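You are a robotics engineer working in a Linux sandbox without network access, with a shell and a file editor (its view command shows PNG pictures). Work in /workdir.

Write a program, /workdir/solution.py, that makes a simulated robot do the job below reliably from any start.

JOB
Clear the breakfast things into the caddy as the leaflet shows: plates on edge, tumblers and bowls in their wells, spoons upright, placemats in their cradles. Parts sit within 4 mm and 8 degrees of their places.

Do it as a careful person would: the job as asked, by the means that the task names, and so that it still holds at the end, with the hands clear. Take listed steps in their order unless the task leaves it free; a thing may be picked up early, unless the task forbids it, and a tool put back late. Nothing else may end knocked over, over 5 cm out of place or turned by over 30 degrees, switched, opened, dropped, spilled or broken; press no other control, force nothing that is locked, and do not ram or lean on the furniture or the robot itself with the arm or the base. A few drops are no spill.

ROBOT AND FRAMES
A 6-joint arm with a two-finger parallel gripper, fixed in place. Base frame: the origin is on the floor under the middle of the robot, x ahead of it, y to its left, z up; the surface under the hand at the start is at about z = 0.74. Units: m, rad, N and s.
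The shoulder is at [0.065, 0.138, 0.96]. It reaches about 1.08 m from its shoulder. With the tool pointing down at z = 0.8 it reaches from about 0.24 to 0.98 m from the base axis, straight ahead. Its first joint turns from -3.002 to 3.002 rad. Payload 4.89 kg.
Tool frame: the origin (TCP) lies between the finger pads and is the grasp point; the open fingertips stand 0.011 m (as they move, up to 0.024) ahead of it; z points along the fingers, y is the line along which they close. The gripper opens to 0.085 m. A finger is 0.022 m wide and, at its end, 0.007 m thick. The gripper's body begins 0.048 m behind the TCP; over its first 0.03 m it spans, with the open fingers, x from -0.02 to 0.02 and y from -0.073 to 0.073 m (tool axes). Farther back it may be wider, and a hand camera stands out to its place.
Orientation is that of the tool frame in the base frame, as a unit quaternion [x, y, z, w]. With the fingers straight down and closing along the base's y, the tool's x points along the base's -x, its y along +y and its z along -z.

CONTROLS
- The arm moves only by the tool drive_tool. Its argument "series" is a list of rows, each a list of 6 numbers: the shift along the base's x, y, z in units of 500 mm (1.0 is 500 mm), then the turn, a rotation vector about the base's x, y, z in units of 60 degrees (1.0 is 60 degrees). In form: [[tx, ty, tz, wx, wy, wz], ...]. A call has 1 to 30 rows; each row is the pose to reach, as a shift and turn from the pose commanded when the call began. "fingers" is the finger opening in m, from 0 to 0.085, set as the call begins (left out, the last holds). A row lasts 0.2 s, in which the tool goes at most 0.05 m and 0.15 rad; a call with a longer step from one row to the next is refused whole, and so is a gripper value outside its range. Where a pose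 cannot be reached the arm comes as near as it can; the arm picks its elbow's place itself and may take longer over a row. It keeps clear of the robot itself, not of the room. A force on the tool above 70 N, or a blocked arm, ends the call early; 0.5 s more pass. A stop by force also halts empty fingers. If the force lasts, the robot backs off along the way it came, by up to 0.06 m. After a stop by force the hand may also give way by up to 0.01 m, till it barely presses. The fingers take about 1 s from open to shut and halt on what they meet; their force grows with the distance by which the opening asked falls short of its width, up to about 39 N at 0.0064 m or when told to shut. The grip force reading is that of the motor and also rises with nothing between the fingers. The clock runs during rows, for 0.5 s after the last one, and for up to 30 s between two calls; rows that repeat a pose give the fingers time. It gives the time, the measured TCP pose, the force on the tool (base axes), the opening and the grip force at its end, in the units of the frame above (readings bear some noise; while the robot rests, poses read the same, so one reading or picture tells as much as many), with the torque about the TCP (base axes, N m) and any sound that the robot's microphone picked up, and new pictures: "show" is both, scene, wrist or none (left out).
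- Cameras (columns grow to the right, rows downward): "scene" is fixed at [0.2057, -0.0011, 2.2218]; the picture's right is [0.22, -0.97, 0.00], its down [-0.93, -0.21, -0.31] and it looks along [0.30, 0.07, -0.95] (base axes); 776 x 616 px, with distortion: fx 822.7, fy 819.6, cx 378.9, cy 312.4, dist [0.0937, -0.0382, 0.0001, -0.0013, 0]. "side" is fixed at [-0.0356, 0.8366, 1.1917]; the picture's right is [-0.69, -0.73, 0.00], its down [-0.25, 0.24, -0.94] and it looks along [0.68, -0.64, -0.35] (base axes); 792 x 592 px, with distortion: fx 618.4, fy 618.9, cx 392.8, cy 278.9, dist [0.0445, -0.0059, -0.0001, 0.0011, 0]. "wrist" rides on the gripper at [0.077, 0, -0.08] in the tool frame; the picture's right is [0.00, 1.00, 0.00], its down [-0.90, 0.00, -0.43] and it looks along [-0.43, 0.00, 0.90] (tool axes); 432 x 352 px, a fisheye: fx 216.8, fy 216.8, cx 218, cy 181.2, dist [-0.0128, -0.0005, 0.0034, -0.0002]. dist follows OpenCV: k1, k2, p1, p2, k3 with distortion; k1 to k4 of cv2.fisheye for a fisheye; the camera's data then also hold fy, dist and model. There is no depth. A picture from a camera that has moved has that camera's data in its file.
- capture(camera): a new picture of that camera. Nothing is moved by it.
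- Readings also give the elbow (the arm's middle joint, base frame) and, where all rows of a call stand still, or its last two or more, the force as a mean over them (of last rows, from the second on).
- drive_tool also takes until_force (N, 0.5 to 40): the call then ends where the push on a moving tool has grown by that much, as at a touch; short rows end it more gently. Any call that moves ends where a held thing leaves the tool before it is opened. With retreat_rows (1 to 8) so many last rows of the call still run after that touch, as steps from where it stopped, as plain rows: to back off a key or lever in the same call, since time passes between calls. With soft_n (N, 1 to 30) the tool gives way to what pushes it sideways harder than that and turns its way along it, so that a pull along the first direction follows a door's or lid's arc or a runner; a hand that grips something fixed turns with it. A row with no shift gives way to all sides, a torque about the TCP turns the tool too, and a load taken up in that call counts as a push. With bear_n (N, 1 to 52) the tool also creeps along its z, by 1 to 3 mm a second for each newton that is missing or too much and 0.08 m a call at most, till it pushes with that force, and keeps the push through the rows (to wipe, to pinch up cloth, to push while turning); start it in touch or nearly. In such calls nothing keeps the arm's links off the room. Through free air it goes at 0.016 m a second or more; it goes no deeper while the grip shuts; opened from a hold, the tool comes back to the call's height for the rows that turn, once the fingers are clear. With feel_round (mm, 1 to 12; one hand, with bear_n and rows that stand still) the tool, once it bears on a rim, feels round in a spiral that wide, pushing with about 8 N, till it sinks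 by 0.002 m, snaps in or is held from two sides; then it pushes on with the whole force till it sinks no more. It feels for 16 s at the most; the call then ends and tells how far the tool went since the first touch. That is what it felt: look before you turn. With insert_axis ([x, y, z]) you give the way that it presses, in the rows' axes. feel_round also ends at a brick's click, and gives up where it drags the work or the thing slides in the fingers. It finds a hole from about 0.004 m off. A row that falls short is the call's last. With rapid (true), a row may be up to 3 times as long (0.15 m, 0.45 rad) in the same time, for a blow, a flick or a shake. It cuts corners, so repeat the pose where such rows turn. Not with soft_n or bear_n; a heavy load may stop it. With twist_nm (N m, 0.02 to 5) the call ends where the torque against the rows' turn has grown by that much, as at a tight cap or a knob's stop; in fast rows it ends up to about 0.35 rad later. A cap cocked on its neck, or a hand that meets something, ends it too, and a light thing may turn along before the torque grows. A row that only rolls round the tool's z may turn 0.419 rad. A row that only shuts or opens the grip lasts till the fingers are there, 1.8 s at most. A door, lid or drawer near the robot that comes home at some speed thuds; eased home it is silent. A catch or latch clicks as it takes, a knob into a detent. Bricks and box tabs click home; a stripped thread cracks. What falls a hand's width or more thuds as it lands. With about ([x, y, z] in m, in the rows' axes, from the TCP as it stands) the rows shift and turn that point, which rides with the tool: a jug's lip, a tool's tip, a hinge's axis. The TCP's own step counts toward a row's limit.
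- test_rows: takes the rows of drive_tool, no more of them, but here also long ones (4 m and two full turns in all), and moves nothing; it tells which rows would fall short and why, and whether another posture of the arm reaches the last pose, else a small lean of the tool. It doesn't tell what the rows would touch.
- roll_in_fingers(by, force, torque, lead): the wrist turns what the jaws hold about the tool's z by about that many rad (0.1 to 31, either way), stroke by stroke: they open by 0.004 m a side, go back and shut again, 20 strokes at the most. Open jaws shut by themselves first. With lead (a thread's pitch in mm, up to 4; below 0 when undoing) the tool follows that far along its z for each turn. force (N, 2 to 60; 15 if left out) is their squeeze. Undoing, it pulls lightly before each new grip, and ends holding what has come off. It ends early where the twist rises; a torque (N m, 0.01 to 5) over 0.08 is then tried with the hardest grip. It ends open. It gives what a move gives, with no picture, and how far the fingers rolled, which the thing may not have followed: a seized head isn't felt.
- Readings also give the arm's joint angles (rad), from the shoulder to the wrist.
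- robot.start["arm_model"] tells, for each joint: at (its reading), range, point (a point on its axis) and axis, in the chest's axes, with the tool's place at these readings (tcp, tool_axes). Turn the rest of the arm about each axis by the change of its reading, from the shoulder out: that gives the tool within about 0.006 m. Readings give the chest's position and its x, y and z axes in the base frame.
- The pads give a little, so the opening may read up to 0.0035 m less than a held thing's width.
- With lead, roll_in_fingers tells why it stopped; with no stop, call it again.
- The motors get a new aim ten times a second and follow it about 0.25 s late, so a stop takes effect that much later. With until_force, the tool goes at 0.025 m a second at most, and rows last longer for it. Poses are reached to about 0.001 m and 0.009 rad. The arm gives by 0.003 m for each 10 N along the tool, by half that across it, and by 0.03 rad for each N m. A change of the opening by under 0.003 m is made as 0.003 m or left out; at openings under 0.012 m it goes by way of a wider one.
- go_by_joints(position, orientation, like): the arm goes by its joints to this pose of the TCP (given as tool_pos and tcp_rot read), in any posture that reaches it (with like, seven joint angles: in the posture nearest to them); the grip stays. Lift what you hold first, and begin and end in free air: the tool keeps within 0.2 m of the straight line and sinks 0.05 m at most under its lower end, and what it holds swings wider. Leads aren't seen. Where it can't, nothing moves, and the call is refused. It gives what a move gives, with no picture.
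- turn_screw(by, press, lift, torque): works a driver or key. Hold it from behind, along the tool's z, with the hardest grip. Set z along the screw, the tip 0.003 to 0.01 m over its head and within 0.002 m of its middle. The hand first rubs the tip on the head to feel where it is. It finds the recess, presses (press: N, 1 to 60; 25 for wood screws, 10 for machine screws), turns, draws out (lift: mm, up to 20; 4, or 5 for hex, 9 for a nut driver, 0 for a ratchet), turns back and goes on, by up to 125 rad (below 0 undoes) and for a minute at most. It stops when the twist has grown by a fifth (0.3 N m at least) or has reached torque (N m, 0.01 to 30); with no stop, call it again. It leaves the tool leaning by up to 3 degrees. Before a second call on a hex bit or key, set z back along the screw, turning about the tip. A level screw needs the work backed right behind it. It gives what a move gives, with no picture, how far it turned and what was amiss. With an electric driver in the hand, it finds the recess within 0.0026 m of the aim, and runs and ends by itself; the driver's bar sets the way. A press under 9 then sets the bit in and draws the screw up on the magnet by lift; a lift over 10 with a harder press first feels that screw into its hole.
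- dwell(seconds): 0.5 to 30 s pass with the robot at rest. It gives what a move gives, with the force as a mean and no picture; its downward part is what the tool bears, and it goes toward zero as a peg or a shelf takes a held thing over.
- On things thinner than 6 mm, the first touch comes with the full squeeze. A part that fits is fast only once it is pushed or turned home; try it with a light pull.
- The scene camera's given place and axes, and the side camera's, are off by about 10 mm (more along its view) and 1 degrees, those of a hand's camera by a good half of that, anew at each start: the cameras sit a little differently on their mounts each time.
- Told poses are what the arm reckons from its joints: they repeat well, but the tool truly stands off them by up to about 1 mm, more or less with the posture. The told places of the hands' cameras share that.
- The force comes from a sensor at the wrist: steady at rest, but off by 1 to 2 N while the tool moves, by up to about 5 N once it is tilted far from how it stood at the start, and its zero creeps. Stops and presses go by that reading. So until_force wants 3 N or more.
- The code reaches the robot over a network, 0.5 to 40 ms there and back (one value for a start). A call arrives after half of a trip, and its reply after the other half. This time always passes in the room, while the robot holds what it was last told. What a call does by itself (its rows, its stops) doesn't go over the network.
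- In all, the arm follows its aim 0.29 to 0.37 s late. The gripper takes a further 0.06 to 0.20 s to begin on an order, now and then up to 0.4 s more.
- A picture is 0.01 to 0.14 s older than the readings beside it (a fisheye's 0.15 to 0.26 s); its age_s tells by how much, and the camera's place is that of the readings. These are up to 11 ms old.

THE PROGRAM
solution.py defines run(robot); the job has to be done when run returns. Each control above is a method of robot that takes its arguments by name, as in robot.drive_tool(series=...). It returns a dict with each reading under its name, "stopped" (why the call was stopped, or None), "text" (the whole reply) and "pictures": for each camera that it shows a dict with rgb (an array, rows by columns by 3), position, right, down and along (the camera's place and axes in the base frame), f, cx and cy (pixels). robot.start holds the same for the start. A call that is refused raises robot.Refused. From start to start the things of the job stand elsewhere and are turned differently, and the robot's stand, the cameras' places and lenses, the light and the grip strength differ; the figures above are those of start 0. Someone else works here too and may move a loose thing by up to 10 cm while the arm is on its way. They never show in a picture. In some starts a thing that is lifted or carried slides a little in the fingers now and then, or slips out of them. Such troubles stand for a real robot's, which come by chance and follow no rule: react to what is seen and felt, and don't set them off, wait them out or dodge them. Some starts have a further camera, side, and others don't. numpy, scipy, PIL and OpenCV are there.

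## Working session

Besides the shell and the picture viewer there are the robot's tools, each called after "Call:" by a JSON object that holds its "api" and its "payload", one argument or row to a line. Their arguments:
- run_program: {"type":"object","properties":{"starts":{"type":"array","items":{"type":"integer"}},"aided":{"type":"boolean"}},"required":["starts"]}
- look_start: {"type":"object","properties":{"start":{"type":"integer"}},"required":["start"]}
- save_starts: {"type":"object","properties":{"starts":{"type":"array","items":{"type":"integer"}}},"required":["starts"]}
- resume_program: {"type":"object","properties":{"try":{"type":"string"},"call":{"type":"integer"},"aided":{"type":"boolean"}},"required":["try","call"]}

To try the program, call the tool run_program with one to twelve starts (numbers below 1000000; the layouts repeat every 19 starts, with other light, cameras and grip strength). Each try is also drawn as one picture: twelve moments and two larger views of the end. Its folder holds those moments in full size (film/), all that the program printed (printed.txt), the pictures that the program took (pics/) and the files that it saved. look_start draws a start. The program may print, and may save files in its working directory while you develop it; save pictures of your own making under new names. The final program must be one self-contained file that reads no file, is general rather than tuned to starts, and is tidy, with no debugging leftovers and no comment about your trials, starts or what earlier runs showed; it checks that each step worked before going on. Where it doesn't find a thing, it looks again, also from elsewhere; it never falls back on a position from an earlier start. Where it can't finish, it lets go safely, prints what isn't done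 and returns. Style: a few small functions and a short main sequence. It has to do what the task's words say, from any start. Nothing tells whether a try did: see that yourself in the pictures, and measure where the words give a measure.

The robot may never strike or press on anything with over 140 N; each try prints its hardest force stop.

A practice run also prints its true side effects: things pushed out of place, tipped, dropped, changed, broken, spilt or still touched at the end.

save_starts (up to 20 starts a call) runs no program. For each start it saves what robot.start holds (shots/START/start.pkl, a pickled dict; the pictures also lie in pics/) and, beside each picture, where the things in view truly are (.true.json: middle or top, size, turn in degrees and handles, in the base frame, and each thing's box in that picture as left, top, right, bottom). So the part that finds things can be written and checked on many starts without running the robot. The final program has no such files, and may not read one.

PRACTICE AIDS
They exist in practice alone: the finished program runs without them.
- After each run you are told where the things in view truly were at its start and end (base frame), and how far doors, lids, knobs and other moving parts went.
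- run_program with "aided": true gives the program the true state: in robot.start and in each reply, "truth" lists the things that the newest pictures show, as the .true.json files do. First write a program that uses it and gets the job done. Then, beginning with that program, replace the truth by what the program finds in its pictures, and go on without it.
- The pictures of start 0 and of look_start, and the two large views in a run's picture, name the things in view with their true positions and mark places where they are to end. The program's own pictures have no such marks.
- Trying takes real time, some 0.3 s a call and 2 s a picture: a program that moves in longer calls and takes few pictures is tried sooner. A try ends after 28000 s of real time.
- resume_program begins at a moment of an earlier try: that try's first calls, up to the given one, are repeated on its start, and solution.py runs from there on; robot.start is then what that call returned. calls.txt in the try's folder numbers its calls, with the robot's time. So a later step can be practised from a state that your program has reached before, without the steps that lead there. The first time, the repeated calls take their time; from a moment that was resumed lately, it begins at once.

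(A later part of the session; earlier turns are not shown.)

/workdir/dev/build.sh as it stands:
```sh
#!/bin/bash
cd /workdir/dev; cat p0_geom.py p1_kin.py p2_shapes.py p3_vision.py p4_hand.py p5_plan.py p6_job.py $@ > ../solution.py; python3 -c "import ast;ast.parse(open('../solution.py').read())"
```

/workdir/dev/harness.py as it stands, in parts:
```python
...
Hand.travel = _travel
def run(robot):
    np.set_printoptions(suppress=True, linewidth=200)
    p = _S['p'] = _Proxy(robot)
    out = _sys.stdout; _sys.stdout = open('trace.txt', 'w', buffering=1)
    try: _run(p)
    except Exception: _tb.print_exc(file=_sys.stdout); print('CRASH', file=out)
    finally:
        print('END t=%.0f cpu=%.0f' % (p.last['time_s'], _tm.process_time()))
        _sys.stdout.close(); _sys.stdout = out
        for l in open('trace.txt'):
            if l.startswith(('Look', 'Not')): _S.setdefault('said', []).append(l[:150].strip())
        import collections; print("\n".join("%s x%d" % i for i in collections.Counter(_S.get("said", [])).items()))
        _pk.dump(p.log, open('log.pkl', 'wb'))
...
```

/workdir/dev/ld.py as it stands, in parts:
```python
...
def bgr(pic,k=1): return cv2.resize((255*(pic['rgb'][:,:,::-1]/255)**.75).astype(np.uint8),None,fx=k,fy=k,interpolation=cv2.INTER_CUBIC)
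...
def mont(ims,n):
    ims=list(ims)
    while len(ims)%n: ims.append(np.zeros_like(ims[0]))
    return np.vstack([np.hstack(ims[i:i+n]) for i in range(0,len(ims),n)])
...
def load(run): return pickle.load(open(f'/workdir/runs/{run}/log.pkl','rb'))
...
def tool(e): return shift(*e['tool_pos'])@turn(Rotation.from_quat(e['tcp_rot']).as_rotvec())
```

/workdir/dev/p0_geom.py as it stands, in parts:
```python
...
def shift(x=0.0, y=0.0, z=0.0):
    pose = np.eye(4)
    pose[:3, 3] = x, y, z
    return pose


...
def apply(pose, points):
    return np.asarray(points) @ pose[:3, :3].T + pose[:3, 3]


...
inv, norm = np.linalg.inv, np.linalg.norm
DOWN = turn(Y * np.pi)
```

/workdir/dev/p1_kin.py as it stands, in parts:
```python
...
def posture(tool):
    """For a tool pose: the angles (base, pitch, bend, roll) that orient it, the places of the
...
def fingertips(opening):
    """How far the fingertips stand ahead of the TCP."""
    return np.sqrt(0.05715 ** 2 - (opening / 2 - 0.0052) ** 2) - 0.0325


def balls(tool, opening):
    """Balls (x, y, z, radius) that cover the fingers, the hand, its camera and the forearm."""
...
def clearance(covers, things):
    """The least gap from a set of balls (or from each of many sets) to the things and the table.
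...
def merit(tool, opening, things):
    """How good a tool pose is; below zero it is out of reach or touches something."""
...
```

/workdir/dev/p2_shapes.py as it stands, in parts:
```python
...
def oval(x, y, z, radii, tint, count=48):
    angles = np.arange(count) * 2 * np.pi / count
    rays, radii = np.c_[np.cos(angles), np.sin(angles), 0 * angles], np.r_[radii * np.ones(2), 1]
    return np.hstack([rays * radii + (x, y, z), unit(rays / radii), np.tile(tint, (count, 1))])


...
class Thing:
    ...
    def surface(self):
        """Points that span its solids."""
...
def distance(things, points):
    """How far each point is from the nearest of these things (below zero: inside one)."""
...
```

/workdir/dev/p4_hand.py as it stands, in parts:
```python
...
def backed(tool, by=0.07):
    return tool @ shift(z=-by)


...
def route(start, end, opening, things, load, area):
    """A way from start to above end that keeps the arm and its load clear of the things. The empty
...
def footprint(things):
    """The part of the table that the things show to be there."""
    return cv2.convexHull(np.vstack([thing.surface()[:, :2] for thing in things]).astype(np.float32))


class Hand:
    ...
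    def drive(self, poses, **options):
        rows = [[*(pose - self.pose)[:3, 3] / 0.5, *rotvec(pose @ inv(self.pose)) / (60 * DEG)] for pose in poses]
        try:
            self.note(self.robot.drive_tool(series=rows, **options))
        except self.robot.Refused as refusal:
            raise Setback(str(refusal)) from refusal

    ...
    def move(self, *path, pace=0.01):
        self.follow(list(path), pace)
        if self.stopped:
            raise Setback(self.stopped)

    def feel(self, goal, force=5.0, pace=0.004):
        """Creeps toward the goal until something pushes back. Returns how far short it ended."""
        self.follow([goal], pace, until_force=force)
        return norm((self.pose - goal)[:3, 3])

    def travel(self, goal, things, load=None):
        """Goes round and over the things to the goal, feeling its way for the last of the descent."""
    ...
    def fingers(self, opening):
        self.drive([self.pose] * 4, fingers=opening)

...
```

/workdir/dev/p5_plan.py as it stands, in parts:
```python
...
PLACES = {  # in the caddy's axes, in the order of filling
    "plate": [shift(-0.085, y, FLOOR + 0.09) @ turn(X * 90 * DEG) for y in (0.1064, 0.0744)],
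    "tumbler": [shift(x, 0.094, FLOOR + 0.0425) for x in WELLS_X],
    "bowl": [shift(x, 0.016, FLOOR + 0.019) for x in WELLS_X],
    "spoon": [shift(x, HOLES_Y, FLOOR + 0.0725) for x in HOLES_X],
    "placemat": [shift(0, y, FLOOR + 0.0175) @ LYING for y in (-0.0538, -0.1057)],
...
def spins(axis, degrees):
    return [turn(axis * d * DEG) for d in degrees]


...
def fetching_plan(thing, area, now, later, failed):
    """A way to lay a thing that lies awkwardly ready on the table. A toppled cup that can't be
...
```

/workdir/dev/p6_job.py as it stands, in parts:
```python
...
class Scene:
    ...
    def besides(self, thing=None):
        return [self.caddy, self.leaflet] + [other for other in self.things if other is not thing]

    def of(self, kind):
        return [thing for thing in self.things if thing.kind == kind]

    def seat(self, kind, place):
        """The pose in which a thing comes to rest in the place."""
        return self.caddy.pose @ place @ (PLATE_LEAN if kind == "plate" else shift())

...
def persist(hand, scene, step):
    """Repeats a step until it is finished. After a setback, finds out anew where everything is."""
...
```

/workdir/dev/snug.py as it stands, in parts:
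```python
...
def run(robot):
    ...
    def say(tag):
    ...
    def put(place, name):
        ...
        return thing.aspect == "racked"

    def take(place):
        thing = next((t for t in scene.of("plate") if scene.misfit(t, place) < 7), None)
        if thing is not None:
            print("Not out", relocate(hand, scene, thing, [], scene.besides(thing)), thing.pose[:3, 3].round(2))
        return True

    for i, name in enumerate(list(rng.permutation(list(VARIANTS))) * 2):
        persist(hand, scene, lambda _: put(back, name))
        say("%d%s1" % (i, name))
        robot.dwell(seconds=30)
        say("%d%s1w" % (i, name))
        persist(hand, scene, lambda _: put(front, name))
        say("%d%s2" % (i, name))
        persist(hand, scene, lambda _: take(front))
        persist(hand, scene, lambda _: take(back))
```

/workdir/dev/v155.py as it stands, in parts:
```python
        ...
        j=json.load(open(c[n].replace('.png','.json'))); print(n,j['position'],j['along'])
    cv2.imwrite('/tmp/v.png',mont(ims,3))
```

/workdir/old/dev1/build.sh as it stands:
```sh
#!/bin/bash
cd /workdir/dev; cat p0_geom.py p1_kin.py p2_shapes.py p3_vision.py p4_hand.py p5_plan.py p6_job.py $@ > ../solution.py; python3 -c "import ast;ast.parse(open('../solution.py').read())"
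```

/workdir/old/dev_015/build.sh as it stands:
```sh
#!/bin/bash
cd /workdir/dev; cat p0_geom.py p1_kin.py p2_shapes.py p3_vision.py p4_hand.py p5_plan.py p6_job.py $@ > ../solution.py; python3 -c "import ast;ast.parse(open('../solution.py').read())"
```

Call:
{"api": "run_program", "payload": {
  "starts": [160,153,162],
  "aided": true
}}

```text
start 160: the program ran to its end; ended at 1663 s after 620 calls; force stops 0; side effects: none; picture: runs/051_start160/film.png
truly, at the start (base frame, m): clearing caddy middle [0.559, -0.029, 0.784], turned 15.0 degrees; breakfast plate middle [0.453, 0.27, 0.75], turned -95.0 degrees; steel curry bowl middle [0.609, 0.277, 0.759], turned -80.0 degrees; steel tumbler middle [0.85, 0.142, 0.782], turned 164.0 degrees; breakfast spoon middle [0.733, 0.297, 0.746], turned 71.0 degrees; rolled placemat middle [0.596, 0.412, 0.757], turned 1.0 degrees; breakfast plate middle [0.475, -0.335, 0.75], turned -20.0 degrees; steel curry bowl middle [0.642, -0.3, 0.759], turned -92.0 degrees; steel tumbler middle [0.498, -0.584, 0.782], turned 147.0 degrees; breakfast spoon middle [0.73, -0.325, 0.746], turned -80.0 degrees; rolled placemat middle [0.515, -0.486, 0.757], turned 1.0 degrees
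truly, at the end (base frame, m): clearing caddy middle [0.559, -0.029, 0.784], turned 15.0 degrees; breakfast plate middle [0.42, 0.18, 0.75], turned 97.0 degrees; steel curry bowl middle [0.609, 0.277, 0.759], turned -80.0 degrees; steel tumbler middle [0.85, 0.142, 0.782], turned 164.0 degrees; breakfast spoon middle [0.733, 0.297, 0.746], turned 71.0 degrees; rolled placemat middle [0.596, 0.412, 0.757], turned 1.0 degrees; breakfast plate middle [0.48, -0.3, 0.75], turned 142.0 degrees; steel curry bowl middle [0.642, -0.3, 0.759], turned -92.0 degrees; steel tumbler middle [0.498, -0.584, 0.782], turned 147.0 degrees; breakfast spoon middle [0.73, -0.325, 0.746], turned -80.0 degrees; rolled placemat middle [0.515, -0.486, 0.757], turned 1.0 degrees; leaflet middle [0.891, -0.156, 0.873], turned -93.0 degrees
Not 0B1 back x 0.3 y 2.1 lean 2.9 true 0.9 2.3 x1
Not 0B1w back x 0.2 y 2.1 lean 2.9 true 0.9 2.3 x1
Not 0B2 back x 0.4 y 2.9 lean 2.2 true 0.9 2.3 | front x 1.7 y 2.8 lean 2.9 true 2.1 3.0 x1
Not out True [0.42 0.18 0.75] x4
Not out True [ 0.48 -0.3   0.75] x6
Not 1C1 back x 1.6 y 1.8 lean 1.2 true 2.9 1.8 x1
Not 1C1w back x 1.9 y 1.3 lean 1.3 true 2.9 1.8 x1
Not 1C2 back x 2.0 y 2.4 lean 0.6 true 2.9 1.8 | front x 1.5 y 3.0 lean 2.7 true 2.1 3.0 x1
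Not 2A1 back x 1.1 y 2.1 lean 2.9 true 2.2 3.0 x1
Not 2A1w back x 1.1 y 2.2 lean 2.9 true 2.2 3.0 x1
Not 2A2 back x 1.4 y 2.9 lean 2.2 true 2.2 3.0 | front x 1.1 y 2.9 lean 2.6 true 2.1 3.0 x1
Not out True [0.48 0.21 0.75] x2
Not 3B1 back x -0.4 y 2.1 lean 3.1 true -0.0 2.5 x1
Not 3B1w back x -0.2 y 2.1 lean 3.1 true -0.0 2.5 x1
Looking again: the fingers did not get hold of the plate x1
Not 3B2 back x -1.1 y 3.2 lean 2.5 true -1.1 2.9 | front x 0.2 y 2.9 lean 1.4 true -0.1 2.7 x1
Not 4C1 back x -2.7 y 1.9 lean 2.0 true -2.3 2.2 x1
Not 4C1w back x -2.6 y 1.8 lean 1.7 true -2.3 2.2 x1
Not 4C2 back x -2.6 y 2.6 lean 1.4 true -2.3 2.2 | front x 0.8 y 2.9 lean 2.8 true 1.1 3.4 x1
Not 5A1 back x -0.8 y 2.3 lean 3.1 true -0.1 2.7 x1
Not 5A1w back x -0.8 y 2.6 lean 3.1 true -0.1 2.7 x1
Not 5A2 back x -0.8 y 3.1 lean 2.6 true -0.1 2.7 | front x 0.1 y 2.9 lean 2.9 true 1.1 3.4 x1

start 153: the program ran to its end; ended at 2270 s after 841 calls; force stops 0; side effects: none; picture: runs/051_start153/film.png
truly, at the start (base frame, m): clearing caddy middle [0.641, 0.028, 0.784], turned -90.0 degrees; breakfast plate middle [0.561, 0.326, 0.75], turned -89.0 degrees; steel curry bowl middle [0.725, 0.28, 0.759], turned -84.0 degrees; steel tumbler middle [0.572, 0.569, 0.782], turned -26.0 degrees; breakfast spoon middle [0.945, 0.208, 0.746], turned 71.0 degrees; rolled placemat middle [0.615, 0.47, 0.757], turned 0.0 degrees; breakfast plate middle [0.575, -0.285, 0.75], turned -20.0 degrees; steel curry bowl middle [0.735, -0.235, 0.759], turned -90.0 degrees; steel tumbler middle [0.749, -0.356, 0.782], turned -95.0 degrees; breakfast spoon middle [0.815, -0.296, 0.746], turned -94.0 degrees; rolled placemat middle [0.739, -0.453, 0.757], turned -7.0 degrees
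truly, at the end (base frame, m): clearing caddy middle [0.683, 0.042, 0.784], turned -102.0 degrees; breakfast plate middle [0.57, -0.242, 0.75], turned 23.0 degrees; steel curry bowl middle [0.725, 0.28, 0.759], turned -84.0 degrees; steel tumbler middle [0.572, 0.569, 0.782], turned -26.0 degrees; breakfast spoon middle [0.945, 0.208, 0.746], turned 71.0 degrees; rolled placemat middle [0.615, 0.47, 0.757], turned 0.0 degrees; breakfast plate middle [0.511, 0.069, 0.758], turned 97.0 degrees; steel curry bowl middle [0.735, -0.235, 0.759], turned -90.0 degrees; steel tumbler middle [0.749, -0.356, 0.782], turned -95.0 degrees; breakfast spoon middle [0.815, -0.296, 0.746], turned -94.0 degrees; rolled placemat middle [0.739, -0.453, 0.757], turned -7.0 degrees
Not 0B1 back x 0.3 y 2.7 lean 0.9 true 0.5 1.3 x1
Not 0B1w back x -0.2 y 2.9 lean 0.8 true 0.5 1.3 x1
Looking again: the fingers did not get hold of the plate x25
Not 0B2 back x -0.4 y 2.8 lean 0.3 true 0.1 1.2 | front x 1.2 y 2.1 lean 0.3 true 1.9 1.1 x1
Looking again: something is in the way x2
Not out True [ 0.57 -0.24  0.75] x4
Not 1C1 back x -1.5 y 2.7 lean 1.3 true -1.1 2.1 x1
Not 1C1w back x -1.5 y 2.6 lean 1.2 true -1.1 2.1 x1
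Not 1C2 back x -1.7 y 2.8 lean 1.1 true -1.1 2.1 x1
Not 2A1 back x -3.0 y 2.9 lean 3.4 true -2.3 2.9 x1
Not 2A1w back x -2.8 y 3.1 lean 3.2 true -2.3 2.9 x1
Not 2A2 back x -3.1 y 2.8 lean 3.4 true -2.3 2.9 x1
Not 3B1 back x -2.1 y 2.2 lean 1.6 true -1.1 2.1 x1
Not 3B1w back x -2.3 y 2.8 lean 1.6 true -1.1 2.1 x1
Not 3B2 back x -2.7 y 2.4 lean 1.6 true -1.1 2.1 x1
Looking again: the spoon has been moved x1
Not 4C1 x1
Not 4C1w x1
Not 4C2 x1
Not 5A1 x1
Not 5A1w x1
Not 5A2 x1

start 162: the program ran to its end; ended at 1925 s after 717 calls; force stops 3, the hardest at 93 N; side effects: none; picture: runs/051_start162/film.png
truly, at the start (base frame, m): clearing caddy middle [0.641, 0.075, 0.784], turned -88.0 degrees; breakfast plate middle [0.572, 0.372, 0.75], turned -95.0 degrees; steel curry bowl middle [0.687, 0.604, 0.759], turned 86.0 degrees; steel tumbler middle [0.897, 0.296, 0.782], turned 131.0 degrees; breakfast spoon middle [0.736, 0.37, 0.746], turned 94.0 degrees; rolled placemat middle [0.625, 0.512, 0.757], turned 0.0 degrees; breakfast plate middle [0.562, -0.225, 0.75], turned -93.0 degrees; steel curry bowl middle [0.735, -0.203, 0.759], turned -72.0 degrees; steel tumbler middle [0.74, -0.301, 0.782], turned -104.0 degrees; breakfast spoon middle [0.821, -0.234, 0.746], turned -93.0 degrees; rolled placemat middle [0.655, -0.407, 0.757], turned 6.0 degrees
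truly, at the end (base frame, m): clearing caddy middle [0.658, 0.082, 0.784], turned -93.0 degrees; breakfast plate middle [0.748, 0.299, 0.831], turned -92.0 degrees; steel curry bowl middle [0.687, 0.604, 0.759], turned 86.0 degrees; steel tumbler middle [0.897, 0.296, 0.782], turned 131.0 degrees; breakfast spoon middle [0.739, 0.379, 0.746], turned 105.0 degrees; rolled placemat middle [0.625, 0.513, 0.757], turned 0.0 degrees; breakfast plate middle [0.673, 0.41, 0.756], turned -34.0 degrees; steel curry bowl middle [0.735, -0.203, 0.759], turned -72.0 degrees; steel tumbler middle [0.74, -0.301, 0.782], turned -104.0 degrees; breakfast spoon middle [0.821, -0.234, 0.746], turned -93.0 degrees; rolled placemat middle [0.655, -0.407, 0.757], turned 6.0 degrees
Not 0B1 back x -0.6 y 3.3 lean 2.9 true -1.1 2.5 x1
Not 0B1w back x -0.3 y 2.9 lean 2.9 true -1.1 2.5 x1
Not 0B2 back x -0.8 y 3.6 lean 2.4 true -1.1 2.5 | front x -0.1 y 2.6 lean 0.6 true -0.3 2.5 x1
Looking again: stopped in row 20: the force on the tool passed its limit at 70 N (the readings are from after the stop); the commanded pose is now the x1
Looking again: the plate did not go in x2
Looking again: the fingers did not get hold of the plate x5
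Looking again: stopped in row 16: the force on the tool passed its limit at 93 N (the readings are from after the stop); the commanded pose is now the x1
Looking again: stopped in row 9: the force on the tool passed its limit at 84 N (the readings are from after the stop); the commanded pose is now the x1
Not 1C1 x1
Not 1C1w x1
Not 1C2 x1
Not 2A1 x1
Not 2A1w x1
Not 2A2 x1
Not 3B1 x1
Not 3B1w x1
Not 3B2 x1
Not 4C1 x1
Not 4C1w x1
Not 4C2 x1
Not 5A1 x1
Not 5A1w x1
Not 5A2 x1
```

```bash
cd /workdir/runs; grep -v "pic \|gauged\|fit check_rack\|fit revise\|fit check \|cand " 051_start162/trace.txt | cut -c1-190 | sed -n 1,75p; echo ......; grep -v "pic \|gauged\|fit check_rack\|fit revise\|fit check \|cand " 051_start153/trace.txt | cut -c1-190 | sed -n 1,70p
```

```text
  fit find_caddy caddy n6 share 0.79 sight 3.27 moved [-1.5  1.6  0. ] 0.5deg err [-3.5 -4.6  0. ]
  fit explore caddy n6 share 0.91 sight 3.21 moved [-4.  -2.9 -0. ] 0.2deg err [ 0.5 -1.7  0. ]
  fit explore caddy n10 share 0.89 sight 6.39 moved [ 0.7 -1.7  0. ] 0.1deg err [-0.2  0.   0. ]
  fit explore caddy n10 share 0.89 sight 6.41 moved [-0.1 -0.1  0. ] 0.0deg err [-0.1  0.2  0. ]
  fit explore leaflet n10 share 0.84 sight 5.47 moved [-2.9 -2.7  0. ] 1.2deg err [ -0.1   0.7 133. ]
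== plate from [ 0.562 -0.225  0.75 ] to [0.745 0.164 0.842] opening 0.016  t=46 cpu=17
  fit grasp plate n1 share 0.95 sight 0.78 moved [ 1.7  0.6 -0. ] 0.5deg err [-1.7 -0.8  0. ]
  fit check_grip plate n1 share 0.88 sight 0.60 moved [-0.5  0.8 -3.6] 1.0deg err [0.2 0.3 1.6]
  fit check_grip plate n1 share 0.84 sight 0.60 moved [-1.8 -0.3  0.1] 0.8deg err [-1.7  0.1  0.1]
   set short 1.2 force [1.9 0.8 1.9]
  misfit 0.00 [0. 0. 0.]
Not 0B1 back x -0.6 y 3.3 lean 2.9 true -1.1 2.5
Not 0B1w back x -0.3 y 2.9 lean 2.9 true -1.1 2.5
== plate from [0.572 0.373 0.75 ] to [0.713 0.163 0.842] opening 0.016  t=149 cpu=20
  fit grasp plate n1 share 1.00 sight 0.76 moved [-0.2 -0.4  0. ] 0.4deg err [ 0.1 -0.2  0. ]
  fit check_grip plate n1 share 1.00 sight 0.60 moved [-0.3  0.5 -1.5] 1.0deg err [ 0.7 -0.1  0.1]
  fit check_grip plate n1 share 0.81 sight 0.60 moved [-0.9 -0.6  0.1] 0.9deg err [-0.5  0.5  0.7]
   set short 1.5 force [1.7 0.6 3.2]
  misfit 0.00 [0. 0. 0.]
Not 0B2 back x -0.8 y 3.6 lean 2.4 true -1.1 2.5 | front x -0.1 y 2.6 lean 0.6 true -0.3 2.5
== plate from [0.715 0.163 0.842] to [0.57 0.36 0.75] opening 0.016  t=207 cpu=27
    [call 90] stopped in row 20: the force on the tool passed its limit at 70 N (the F=[-0.1, 0.3, 8.7] w=0.0
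Looking again: stopped in row 20: the force on the tool passed its limit at 70 N (the readings are from after the stop); the commanded pose is now the measured one
== plate from [0.748 0.165 0.842] to [0.87 0.27 0.75] opening 0.016  t=339 cpu=57
  fit check_grip plate n1 share 0.07 sight 0.60 moved [ 1.1 -0.1  0. ] 1.1deg err [-1.3 -0.9 -1. ]
  fit check_grip plate n1 share 0.98 sight 0.61 moved [-1.1 -0.3 -1.9] 2.0deg err [ 0.1 -0.6  0.6]
    [call 152] stopped in row 11: the force on the tool changed by as much as was ask F=[-0.5, 0.3, 0.3] w=0.0025
  feel short 82.2 deliver
   set short 82.2 force [-0.1 -0.6  0.7]
Looking again: the plate did not go in
== plate from [0.748 0.163 0.842] to [0.87 0.27 0.75] opening 0.016  t=504 cpu=89
  fit check_grip plate n1 share 0.19 sight 0.62 moved [-0.4 -1.8 -1.6] 0.5deg err [0.3 0.9 0.4]
  fit check_grip plate n1 share 0.94 sight 0.61 moved [ 1.3  0.3 -3.5] 1.6deg err [-0.2 -0.5  0.4]
    [call 219] stopped in row 11: the force on the tool changed by as much as was ask F=[-0.6, 0.3, -0.5] w=0.0025
  feel short 82.3 deliver
   set short 82.3 force [ 0.4 -0.8  0.9]
Looking again: the plate did not go in
== plate from [0.748 0.162 0.842] to [0.6  0.36 0.75] opening 0.016  t=667 cpu=122
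    [call 279] stopped in row 13: the force on the tool changed by as much as was ask F=[0.8, -1.7, 1.3] w=0.0156
  feel short 31.8 grasp
Looking again: the fingers did not get hold of the plate
== plate from [0.754 0.162 0.842] to [ 0.57 -0.21  0.75] opening 0.016  t=791 cpu=153
    [call 333] stopped in row 7: the force on the tool changed by as much as was aske F=[1.4, -1.7, 1.2] w=0.0163
  feel short 51.0 grasp
Looking again: the fingers did not get hold of the plate
  fit find_caddy caddy n4 share 0.75 sight 2.91 moved [0.1 0.3 0. ] 0.3deg err [-0.1 -0.3  0. ]
== plate from [0.772 0.16  0.842] to [0.57 0.39 0.75] opening 0.016  t=916 cpu=188
  fit check_grip plate n1 share 0.30 sight 0.62 moved [ 4.9 -1.6 -0.6] 2.0deg err [-4.5  0.4  0. ]
    [call 390] stopped in row 16: the force on the tool passed its limit at 93 N (the F=[4.2, -2.1, 1.0] w=0.0116
Looking again: stopped in row 16: the force on the tool passed its limit at 93 N (the readings are from after the stop); the commanded pose is now the measured one
== plate from [0.68  0.383 0.75 ] to [0.768 0.162 0.842] opening 0.016  t=1071 cpu=245
  fit grasp plate n1 share 0.76 sight 0.74 moved [4.5 0.  0. ] 0.3deg err [-7.1  5.6  6. ]
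    [call 445] stopped in row 18: the force on the tool changed by as much as was ask F=[0.9, -0.3, 2.3] w=0.016
  feel short 11.4 grasp
Looking again: the fingers did not get hold of the plate
== plate from [0.684 0.383 0.75 ] to [0.768 0.162 0.842] opening 0.016  t=1232 cpu=307
  fit grasp plate n1 share 0.47 sight 0.77 moved [3.5 7.1 0. ] 0.1deg err [-7.5  4.6  6. ]
    [call 500] stopped in row 18: the force on the tool changed by as much as was ask F=[0.7, -0.8, 2.2] w=0.016
  feel short 11.7 grasp
Looking again: the fingers did not get hold of the plate
== plate from [0.686 0.391 0.75 ] to [0.769 0.163 0.842] opening 0.016  t=1399 cpu=368
  fit grasp plate n1 share 0.78 sight 0.73 moved [ 2.7 -2.4  0. ] 0.2deg err [-6.6  6.3  6. ]
    [call 556] stopped in row 18: the force on the tool changed by as much as was ask F=[0.5, -1.5, 2.8] w=0.016
  feel short 11.5 grasp
Looking again: the fingers did not get hold of the plate
== plate from [0.69  0.393 0.75 ] to [0.769 0.162 0.842] opening 0.016  t=1558 cpu=429
    [call 606] stopped in row 9: the force on the tool passed its limit at 84 N (the  F=[-0.9, -0.4, 6.3] w=0.0141
Looking again: stopped in row 9: the force on the tool passed its limit at 84 N (the readings are from after the stop); the commanded pose is now the measured one
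Not 1C1 
Not 1C1w 
Not 1C2 
Not 2A1 
Not 2A1w 
Not 2A2 
Not 3B1 
......
  fit find_caddy caddy n6 share 0.67 sight 3.18 moved [-0.4 -0.3  0. ] 0.2deg err [7.4 2.3 0. ]
  fit explore caddy n6 share 0.90 sight 3.11 moved [6.1 2.3 0. ] 0.2deg err [ 1.3 -0.   0. ]
  fit explore caddy n10 share 0.89 sight 6.29 moved [1.2 0.6 0. ] 0.0deg err [ 0.1 -0.6  0. ]
  fit explore caddy n10 share 0.89 sight 6.30 moved [-0. -0.  0.] 0.0deg err [ 0.2 -0.6  0. ]
  fit explore leaflet n10 share 0.87 sight 5.00 moved [9.7 4.7 0. ] 1.7deg err [ -0.7   0.3 133. ]
== plate from [0.562 0.326 0.75 ] to [0.747 0.115 0.842] opening 0.016  t=46 cpu=16
  fit grasp plate n1 share 0.98 sight 0.80 moved [-0.5  0.5  0. ] 0.0deg err [ 0.  -0.9  0. ]
  fit check_grip plate n1 share 1.00 sight 0.64 moved [-0.1  0.8 -1.8] 0.8deg err [ 0.2 -1.1  0.8]
  fit check_grip plate n1 share 0.64 sight 0.64 moved [-1.  -0.4 -0. ] 0.7deg err [-0.3 -1.3  0.4]
  feel short 1.8 deliver
   set short 1.8 force [-1.2  3.   3. ]
  misfit 0.00 [0. 0. 0.]
Not 0B1 back x 0.3 y 2.7 lean 0.9 true 0.5 1.3
Not 0B1w back x -0.2 y 2.9 lean 0.8 true 0.5 1.3
== plate from [ 0.575 -0.284  0.75 ] to [0.715 0.114 0.842] opening 0.016  t=144 cpu=20
  fit grasp plate n1 share 1.00 sight 0.79 moved [ 0.9 -0.1 -0. ] 0.5deg err [-0.5 -0.4  0. ]
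Looking again: the fingers did not get hold of the plate
== plate from [ 0.555 -0.262  0.75 ] to [0.715 0.114 0.842] opening 0.016  t=198 cpu=25
  fit grasp plate n1 share 1.00 sight 0.79 moved [0.2 0.4 0. ] 0.0deg err [-0.1 -0.2  0. ]
  fit check_grip plate n1 share 0.79 sight 0.61 moved [ 1.   1.4 -1.9] 0.8deg err [ 0.  -1.1 -0.1]
  fit check_grip plate n1 share 0.70 sight 0.61 moved [-1.   0.3  0. ] 0.9deg err [-0.5 -1.3  1. ]
   set short 0.7 force [-0.3  2.8  0.9]
  misfit 0.00 [0. 0. 0.]
Not 0B2 back x -0.4 y 2.8 lean 0.3 true 0.1 1.2 | front x 1.2 y 2.1 lean 0.3 true 1.9 1.1
== plate from [0.717 0.113 0.842] to [ 0.57 -0.27  0.75] opening 0.016  t=261 cpu=37
  fit check_grip plate n1 share 0.17 sight 0.64 moved [ 2.3 -0.8 -1.2] 1.1deg err [-1.9 -0.2 -0.1]
  fit check_grip plate n1 share 0.24 sight 0.64 moved [1.4 0.  2.6] 1.3deg err [25.3  0.1 -4.7]
    [call 119] stopped in row 15: the force on the tool changed by as much as was ask F=[-0.4, 0.4, -0.2] w=0.0023
  feel short 36.5 deliver
   set short 36.5 force [1.1 0.1 1.1]
    [call 125] stopped in row 6: the force on the tool changed by as much as was aske F=[-0.4, -0.5, -1.7] w=0.0029
  feel short 33.2 travel
Looking again: something is in the way
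  fit find_caddy caddy n4 share 0.84 sight 3.09 moved [1.9 3.7 0. ] 0.8deg err [-0.9 -0.7  0. ]
== plate from [0.761 0.123 0.842] to [ 0.6  -0.3   0.75] opening 0.016  t=357 cpu=53
  fit check_grip plate n1 share 0.14 sight 0.64 moved [ 2.3 -0.3  0.6] 1.3deg err [-2.2  1.1 -2.1]
  fit check_grip plate n1 share 0.10 sight 0.64 moved [-0.4  0.  -2. ] 0.6deg err [23.9  7.4  3.5]
    [call 155] stopped in row 13: the force on the tool changed by as much as was ask F=[0.3, 1.1, 0.3] w=0.0023
  feel short 37.5 deliver
   set short 37.5 force [-1.  -0.   0.5]
    [call 161] stopped in row 8: the force on the tool changed by as much as was aske F=[0.2, 0.3, -1.5] w=0.0023
  feel short 21.6 travel
Looking again: something is in the way
== plate from [0.808 0.103 0.842] to [ 0.57 -0.24  0.75] opening 0.016  t=449 cpu=71
  fit check_grip plate n1 share 0.07 sight 0.62 moved [1.9 0.3 1.2] 1.2deg err [-2.4 -2.1 -1.1]
  fit check_grip plate n1 share 0.53 sight 0.64 moved [-0.9 -0.  -0.3] 1.1deg err [-0.2 -1.2  0.8]
   set short 0.7 force [ 0.4 -0.5  0.4]
  fit transfer plate n1 share 1.00 sight 0.74 moved [ 0.2 -0.4 -0. ] 1.6deg err [-0.2 -0.6  0. ]
  misfit 296.05 [ 384.9 -131.4  -91.8]
Not out True [ 0.57 -0.24  0.75]
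== plate from [ 0.57 -0.24  0.75] to [0.805 0.104 0.842] opening 0.016  t=508 cpu=72
  fit grasp plate n1 share 1.00 sight 0.80 moved [-0.2  0.2  0. ] 1.1deg err [ 0.  -0.8 -0. ]
  fit check_grip plate n1 share 1.00 sight 0.64 moved [-0.4  0.2 -1.5] 0.7deg err [ 0.1 -1.5  0.8]
  fit check_grip plate n1 share 0.63 sight 0.64 moved [-0.7 -0.5  0.2] 1.1deg err [-1.3  0.3  1.1]
  feel short 1.9 deliver
   set short 1.9 force [-1.5  2.3  2.3]
  misfit 0.00 [0. 0. 0.]
Not 1C1 back x -1.5 y 2.7 lean 1.3 true -1.1 2.1
Not 1C1w back x -1.5 y 2.6 lean 1.2 true -1.1 2.1
Not 1C2 back x -1.7 y 2.8 lean 1.1 true -1.1 2.1
== plate from [0.808 0.105 0.842] to [ 0.57 -0.24  0.75] opening 0.016  t=604 cpu=86
  fit check_grip plate n1 share 0.18 sight 0.64 moved [ 0.1 -0.5 -0.4] 0.9deg err [-0.9 -1.4  0.1]
  fit check_grip plate n1 share 0.52 sight 0.64 moved [-0.4  0.1 -1.3] 1.3deg err [-0.1 -0.9  0.5]
  feel short 1.7 deliver
   set short 1.7 force [-0.3 -1.5  2.5]
  fit transfer plate n1 share 0.98 sight 0.75 moved [ 1.2  0.2 -0. ] 0.0deg err [-0.2 -1.2  0. ]
  misfit 295.47 [ 384.1 -130.5  -91.8]
Not out True [ 0.57 -0.24  0.75]
== plate from [ 0.571 -0.24   0.75 ] to [0.805 0.104 0.842] opening 0.016  t=661 cpu=88
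  fit grasp plate n1 share 1.00 sight 0.79 moved [-0.1 -0.5  0. ] 0.0deg err [-0.1 -0.7 -0. ]
```

```bash
cd /workdir/runs; grep -h "set short" 051_start160/trace.txt | tr '\n' ';'; sed -n 1,200p ../dev/p1_kin.py
```

```text
   set short 1.1 force [2.2 1.8 2.6];   set short 1.9 force [2.9 1.4 2.5];   set short 0.7 force [-0.4  0.5 -1.3];   set short 0.7 force [-0.1  0.8 -1.3];   set short 1.6 force [2.7 0.8 1.8];   set short 1.7 force [ 1.1 -0.5  2.2];   set short 0.9 force [ 0.1  0.8 -1.1];   set short 1.0 force [ 0.2  0.6 -0.8];   set short 1.2 force [2.6 2.3 3.6];   set short 1.3 force [3.3 1.8 1.7];   set short 1.5 force [-0.3 -1.4  1.1];   set short 0.4 force [-0.   0.3 -1.6];   set short 1.3 force [3.4 1.  2.1];   set short 2.0 force [2.5 0.3 2.5];   set short 0.4 force [-1.2 -0.6 -0.3];   set short 0.6 force [-0.3  0.1 -1.4];   set short 2.0 force [3.  1.2 1.9];   set short 1.4 force [2.7 0.5 1.9];   set short 0.8 force [ 0.3  1.3 -0.7];   set short 0.9 force [ 0.1  1.1 -0.6];   set short 1.6 force [3.1 1.9 2. ];   set short 1.4 force [2.8 2.  2.4];   set short 1.1 force [-0.5  0.5 -1.4];   set short 0.7 force [-0.4  0.6 -1. ];# ---------------------------------------------------------------- the arm's build

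SHOULDER = np.array([0.06, 0.0, 0.96])
UPPER_ARM, FOREARM, SIDE_STEP, WRIST_LINK, TOOL_LENGTH = 0.4246, 0.392, 0.134, 0.1, 0.242
REACH = UPPER_ARM + FOREARM - 0.012  # of the forearm's end


def posture(tool):
    """For a tool pose: the angles (base, pitch, bend, roll) that orient it, the places of the
    arm's last housings, and how much reach is to spare (below zero: out of reach)."""
    wrist = tool[:3, 3] - TOOL_LENGTH * tool[:3, 2]
    x, y, _ = wrist - SHOULDER
    base = np.arctan2(y, x) - np.arcsin(SIDE_STEP / max(np.hypot(x, y), SIDE_STEP))
    local = turn(-Z * base) @ tool @ DOWN
    pitch, bend, roll = Rotation.from_matrix(local[:3, :3]).as_euler("YXZ")
    side = turn(Z * base)[:3, 1]
    link = (turn(Z * base) @ turn(Y * pitch))[:3, 0]
    forearm_end = wrist - WRIST_LINK * link - SIDE_STEP * side
    stretch = norm(forearm_end - SHOULDER)
    spare = min(REACH - stretch, stretch - 0.17,
                0.3 * (2.95 - abs(roll)), 0.3 * (1.36 - bend), 1.2 + bend, 0.3 * (1.75 - abs(pitch)))
    aim = (forearm_end - SHOULDER) / stretch
    lift = np.arccos(np.clip((UPPER_ARM ** 2 + stretch ** 2 - FOREARM ** 2) / (2 * UPPER_ARM * stretch), -1, 1))
    elbow = SHOULDER + UPPER_ARM * (aim * np.cos(lift) + np.cross(aim, side) * np.sin(lift))
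    housings = [wrist, wrist - WRIST_LINK * link, *np.linspace(forearm_end, elbow, 5)[:3]]
    return np.array([base, pitch, bend, roll]), housings, spare


def fingertips(opening):
    """How far the fingertips stand ahead of the TCP."""
    return np.sqrt(0.05715 ** 2 - (opening / 2 - 0.0052) ** 2) - 0.0325


def balls(tool, opening):
    """Balls (x, y, z, radius) that cover the fingers, the hand, its camera and the forearm."""
    tip, pad = fingertips(opening), opening / 2
    outer_link = np.linspace((pad + 0.0245, tip - 0.051), (0.055 + 0.16 * pad, -0.063 - 0.56 * pad), 3)
    hand = [(0, 0, z, 0.045) for z in (-0.095, -0.13, -0.165)] + [(0.085, 0, -0.088, 0.026), (-0.04, 0, -0.1, 0.025)]
    for s in (-1, 1):
        hand += [(x, s * (pad + 0.002), tip - back, 0.005) for x in (-0.006, 0.006) for back in (0.005, 0.015)]
        hand += [(0, s * (pad + 0.004), tip - 0.028, 0.012), (0, s * (pad + 0.014), tip - 0.046, 0.017),
                 (0, s * (0.047 + 0.17 * pad), -0.045 - 0.5 * pad, 0.019), (0, s * (0.025 + 0.6 * pad), -0.035, 0.019)]
        hand += [(x, s * y, z, 0.009) for x in (-0.007, 0.007) for y, z in outer_link]
    hand = np.array(hand)
    return np.vstack([np.c_[apply(tool, hand[:, :3]), hand[:, 3]], np.c_[posture(tool)[1], np.full(5, 0.065)]])


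def clearance(covers, things):
    """The least gap from a set of balls (or from each of many sets) to the things and the table.
    The fingers' small balls may go right down to the table."""
    middles, radii = covers[..., :3], covers[..., 3]
    gaps = middles[..., 2] - TABLE
    gaps = np.where((radii > 0) & (radii < 0.018), radii + 20 * (gaps - radii + 0.0025), gaps)
    for thing in things:
        near = norm(middles - thing.pose[:3, 3], axis=-1) < SPAN[thing.kind] + radii + 0.03
        if near.any():
            gaps[near] = np.minimum(gaps[near], distance([thing], middles[near]))
    return (gaps - radii).min(-1)


def merit(tool, opening, things):
    """How good a tool pose is; below zero it is out of reach or touches something."""
    angles, _, spare = posture(tool)
    if spare < 0:
        return spare - 1
    gap = clearance(balls(tool, opening), things)
    return gap - 0.001 if gap < 0.001 else min(gap, 0.02) + 0.15 * min(spare, 0.04) + 0.0004 * (np.pi - abs(angles[3]))
```

```bash
cd /workdir/dev; sed -n 80,100p ../runs/051_start162/calls.txt | tr '\n' ';'; grep -n "pic " ../runs/051_start162/trace.txt | sed -n 22,36p | tr '\n' ';'; python3 - <<'E'
exec(open('ld.py').read())
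L=load('051_start162')
ims=[]
for i,e in enumerate(L):
    if 80<e['n']<106 :
        im=bgr(e['pic']); cv2.putText(im,str(e['n']),(5,20),0,.7,(0,255,255),2); ims.append(im); T=tool(e); print(e['n'],e['by'],T[:3,3],T[:3,2],posture(T)[0],posture(T)[2])
cv2.imwrite('/tmp/v.png',mont(ims[:6],3))
E
```

```text
80 206.8 s capture;81 215.1 s drive_tool;82 219.5 s drive_tool;83 221.0 s drive_tool;84 221.0 s capture;85 222.2 s drive_tool;86 226.7 s drive_tool;87 228.6 s drive_tool;88 229.9 s drive_tool;89 229.9 s capture;90 236.0 s drive_tool;91 237.5 s drive_tool;92 240.1 s drive_tool;93 246.9 s drive_tool;94 249.2 s drive_tool;95 251.7 s drive_tool;96 251.8 s capture;97 255.1 s drive_tool;98 255.2 s capture;99 258.7 s drive_tool;100 258.8 s capture;47:    [pic 21 call 65 check_grip];49:    [pic 22 call 67 check_grip];52:    [pic 23 call 75 transfer];54:    [pic 24 call 78 tour];55:    [pic 25 call 80 tour];59:    [pic 26 call 84 grasp];60:    [pic 27 call 89 check_grip];63:    [pic 28 call 96 tour];64:    [pic 29 call 98 tour];65:    [pic 30 call 100 tour];66:    [pic 31 call 102 tour];72:    [pic 32 call 104 tour];73:    [pic 33 call 106 tour];76:    [pic 34 call 108 tour];77:    [pic 35 call 110 tour];84 grasp [0.63 0.16 0.96] [ 0.92  0.03 -0.39] [ 0.05 -1.17 -0.02  1.56] 0.14704285692879662
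89 check_grip [0.7  0.16 0.95] [ 0.92  0.04 -0.39] [ 0.04 -1.17 -0.    1.57] 0.17278427236390928
96 tour [0.62 0.28 1.  ] [-0.  0. -1.] [ 0.25  0.    0.   -2.63] 0.0950107109599457
98 tour [0.57 0.29 1.  ] [ 0.  0. -1.] [ 0.28 -0.    0.   -1.27] 0.25485188406483406
100 tour [0.49 0.21 0.97] [ 0.32  0.13 -0.94] [ 0.12 -0.34  0.09  0.26] 0.17629453399498765
102 tour [0.62 0.22 1.  ] [ 0. -0. -1.] [ 0.16 -0.   -0.    2.  ] 0.24557781415422053
104 tour [0.69 0.16 0.98] [-0.  0. -1.] [ 0.04 -0.    0.   -0.01] 0.21028864813470238
```

View /tmp/v.png

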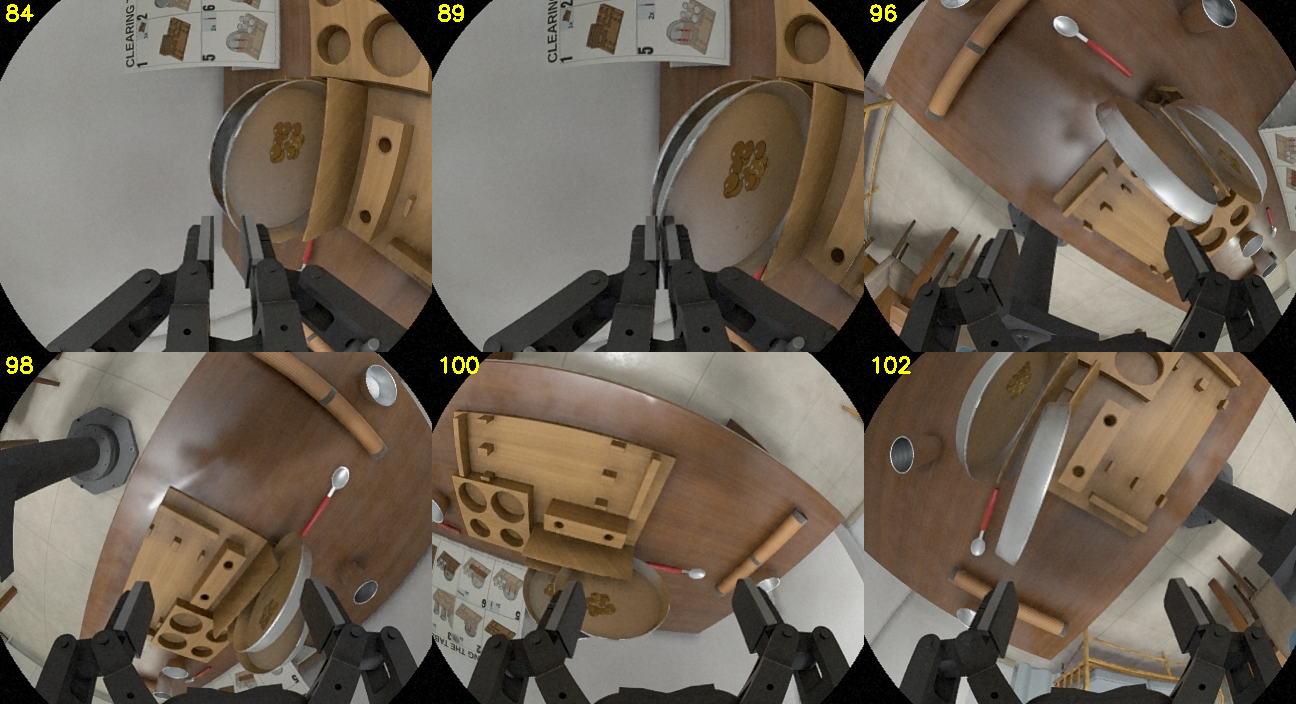

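```bash
cd /workdir/dev; cat > r162.py <<'E'
exec(open('ld.py').read())
L=load('051_start162'); e=[e for e in L if e['n']==89][0]; e0=[e for e in L if e['n']==80][0]
K=[Thing(k,p) for k,p in e['known']]; C=K[0].pose
K0=[Thing(k,p) for k,p in [e for e in L if e['n']==84][0]['known']]
front=min([t for t in K0 if t.kind=='plate'],key=lambda t:norm((t.pose-C@PLACES['plate'][1])[:3,3]))
area=footprint([Thing(k,p) for k,p in [e for e in L if e['known']][0]['known']])
spin,op,grip,goal=fetching_plan(front,area,K,K,[])
ld=Thing('plate',inv(grip)); p=route(tool(e),shift(z=.09)@goal@grip,.003,K,ld,area)
disc=np.vstack([oval(0,0,z,r,Z,48)[:,:3] for r in np.arange(.01,.091,.01) for z in (-.01,.01)])
for q in p:
    P=q@ld.pose
    print((1000*apply(inv(C),P[:3,3])).round(),'tilt %.0f'%np.degrees(np.arccos(P[2,2])),'rim %.0f disc %.0f hand %.0f'%(1000*distance(K,apply(q,ld.surface())).min(),1000*distance(K,apply(P,disc)).min(),1000*clearance(balls(q,.003),K)),posture(q)[0])
E
python3 r162.py; cat t2.py
```

```text
exec(open('/workdir/dev/ld.py').read())
import sys
def desc(plan,t):
    spin,op,grip,goal=plan; T=t.pose@spin@grip
    if t.kind=='spoon':
        g=LYING@grip; return 'l%d r%d s%d'%(np.degrees(np.arcsin(g[0,2]/np.hypot(g[0,2],g[2,2]))),np.degrees(np.arcsin(g[2,1])),np.degrees(norm(rotvec(spin))))
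    return 'l%d'%round(np.degrees(np.arccos(np.clip(-T[2,2],-1,1))))+('n' if op<WIDE[t.kind] else '')
class H: pass
def check_rack(*a): return True
for s in map(int,sys.argv[1:]):
    caddy,leaf,things=layout(s); o=f'{s}: '; hand=H(); hand.area=footprint(things+[caddy,leaf]); T0=time.time()
    sc=Scene(caddy,leaf); sc.things=things
    def transfer(hand,scene,t,spin,op,grip,goal):
        global o
        oth=scene.besides(t); g=min(clearance(balls(backed(t.pose@spin@grip,b),op),oth) for b in (0,.02,.045,.07)); g2=clearance(balls(shift(z=.005)@goal@grip,NARROW[t.kind]),oth)
        fetch=goal[2,3]<TABLE+RESTING[t.kind][2,3]+.002
        o+=' %s%s[%s%s]'%('F' if fetch else '',t.kind[:2] if t.kind!='placemat' else 'ma',desc((spin,op,grip,goal),t),' g%d/%d'%(min(g,.099)*1000,min(g2,.099)*1000) if min(g,g2)<.006 else '')
        if os.environ.get('ROUTE'):
            ld=Thing(t.kind,inv(grip)); p=route(shift(z=.011)@t.pose@spin@grip,shift(z=HOVER[t.kind])@goal@grip,WIDTH[t.kind],oth,ld,hand.area)
            if p is None: o+='NOROUTE'
        t.pose=goal@PLATE_LEAN if t.kind=='plate' else goal
    def square(hand,scene,sp,seat): sp.pose=seat
    fetch_awkward(hand,sc); o+=' |'
    for kind,pl in sc.unfilled(1):
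        for _ in range(4):
            if fill(hand,sc,kind,pl,1): break
    print(o,'UNFILLED' if sc.unfilled(1) else '','%.0fs'%(time.time()-T0),flush=True)Traceback (most recent call last):
  File "/workdir/dev/r162.py", line 7, in <module>
    spin,op,grip,goal=fetching_plan(front,area,K,K,[])
    ^^^^^^^^^^^^^^^^^
TypeError: cannot unpack non-iterable NoneType object
```

```bash
cd /workdir/dev; sed -i 's/^area=.*/a,b,c=layout(10); area=footprint([a,b]+c)/' r162.py; python3 r162.py
```

```text
[-85.  77. 175.] tilt 89 rim -2 disc -3 hand 145 [ 0.04 -1.17 -0.    1.57]
[-90.  66. 175.] tilt 86 rim -3 disc -4 hand 152 [ 0.05 -1.11  0.    1.57]
[-95.  55. 175.] tilt 82 rim 2 disc 1 hand 159 [ 0.06 -1.04  0.    1.57]
[-100.   44.  175.] tilt 78 rim 17 disc 17 hand 165 [ 0.06 -0.98  0.    1.57]
[-105.   34.  155.] tilt 74 rim 16 disc 16 hand 142 [ 0.07 -0.91  0.01  1.57]
[-110.   23.  150.] tilt 71 rim 13 disc 12 hand 136 [ 0.08 -0.85  0.    1.57]
[-116.   14.  150.] tilt 67 rim 14 disc 14 hand 134 [ 0.09 -0.78  0.    1.57]
[-122.    4.  145.] tilt 63 rim 20 disc 19 hand 128 [ 0.11 -0.72  0.    1.57]
[-128.   -4.  125.] tilt 60 rim 12 disc 11 hand 106 [ 0.12 -0.65  0.    1.57]
[-135.  -13.  125.] tilt 56 rim 12 disc 12 hand 104 [ 0.13 -0.59 -0.    1.56]
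[-142.  -20.  125.] tilt 52 rim 15 disc 14 hand 102 [ 0.15 -0.52 -0.    1.56]
[-150.  -27.  120.] tilt 48 rim 13 disc 12 hand 95 [ 0.16 -0.46 -0.01  1.56]
[-158.  -33.  120.] tilt 45 rim 18 disc 16 hand 92 [ 0.18 -0.39 -0.01  1.55]
[-167.  -38.  110.] tilt 41 rim 10 disc 10 hand 79 [ 0.19 -0.33 -0.01  1.54]
[-176.  -43.  110.] tilt 37 rim 14 disc 14 hand 76 [ 0.21 -0.27 -0.01  1.53]
[-186.  -47.  105.] tilt 33 rim 15 disc 15 hand 67 [ 0.22 -0.2  -0.01  1.53]
[-196.  -50.  100.] tilt 30 rim 17 disc 15 hand 61 [ 0.24 -0.14 -0.01  1.52]
[-206.  -53.  100.] tilt 26 rim 21 disc 21 hand 62 [ 0.26 -0.07 -0.    1.51]
[-217.  -55.  100.] tilt 22 rim 28 disc 27 hand 65 [ 0.27 -0.01  0.    1.5 ]
[-228.  -57.  100.] tilt 19 rim 35 disc 34 hand 163 [0.29 0.06 0.01 1.5 ]
[-240.  -58.  100.] tilt 15 rim 41 disc 41 hand 155 [0.31 0.12 0.01 1.49]
[-251.  -59.  100.] tilt 11 rim 47 disc 46 hand 148 [0.32 0.19 0.02 1.49]
[-263.  -60.  100.] tilt 7 rim 54 disc 52 hand 140 [0.34 0.25 0.02 1.48]
[-275.  -60.  100.] tilt 4 rim 60 disc 59 hand 132 [0.35 0.32 0.03 1.48]
[-287.  -61.  100.] tilt nan rim 68 disc 68 hand 124 [0.37 0.38 0.04 1.47]/workdir/dev/r162.py:12: RuntimeWarning: invalid value encountered in arccos
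  print((1000*apply(inv(C),P[:3,3])).round(),'tilt %.0f'%np.degrees(np.arccos(P[2,2])),'rim %.0f disc %.0f hand %.0f'%(1000*distance(K,apply(q,ld.surface())).min(),1000*distance(K,apply(P,disc)).min(),1000*clearance(balls(q,.003),K)),posture(q)[0])
```

```bash
cd /workdir/dev; python3 - <<'E'
s=open('snug.py').read()
head=s[:s.index('    for i, name in enumerate')]
head=head.replace('def run(robot):','''def roll(hand, scene, plate, seat, bear=False):
    scene.busy, others, caddy = plate, scene.besides(plate), scene.caddy.pose
    way = np.clip((seat - plate.pose)[:3, 3] @ caddy[:3, 0], -0.008, 0.008) * caddy[:3, 0]
    top = shift(*apply(plate.pose, (0, 0.09, 0.007)) - way / 2 - caddy[:3, 3]) @ caddy @ DOWN
    start = max((backed(top, fingertips(0)) @ spin for spin in spins(Z, (90, 270))), key=lambda pose: merit(pose, 0, others))
    hand.fingers(0)
    hand.travel(backed(start, 0.012), scene.besides())
    f0 = np.array(hand.robot.last["force"])
    short = hand.feel(backed(start, -0.006), 4, pace=0.0014)
    f1 = np.array(hand.robot.last["force"])
    if bear:
        hand.drive([hand.pose] * 4 + [shift(*2 * way * t) @ hand.pose for t in (*np.linspace(0, 1, 9), 1)], bear_n=4)
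    else:
        pressed = backed(hand.pose, -0.0005)
        hand.move(pressed, shift(*2 * way) @ pressed, pace=0.001)
    f2 = np.array(hand.robot.last["force"])
    print("Not   roll %.1f %s short %.1f F %s %s %s" % (1000 * way @ caddy[:3, 0], bear, 1000 * short, f0[2], (f1 - f0).round(1), (f2 - f0).round(1)))
    hand.move(backed(hand.pose, 0.02), pace=0.004)


def run(robot):''')
open('rolls.py','w').write(head+'''    persist(hand, scene, lambda _: put(back, "B"))
    say("1")
    persist(hand, scene, lambda _: put(front, "B"))
    say("2")
    for i in range(12):
        place = PLACES["plate"][i % 2]
        plate = min(scene.of("plate"), key=lambda t: norm((t.pose - scene.seat("plate", place))[:3, 3]))
        target = rng.uniform(-0.005, 0.005) if i // 2 % 3 == 0 else 0
        roll(hand, scene, plate, scene.seat("plate", place) @ shift(target), i // 6 == 1)
        say("%d %s to %.1f:" % (i, ("back", "front")[i % 2], 1000 * target))
''')
E
./build.sh rolls.py harness.py
```

```text
(no output)
```

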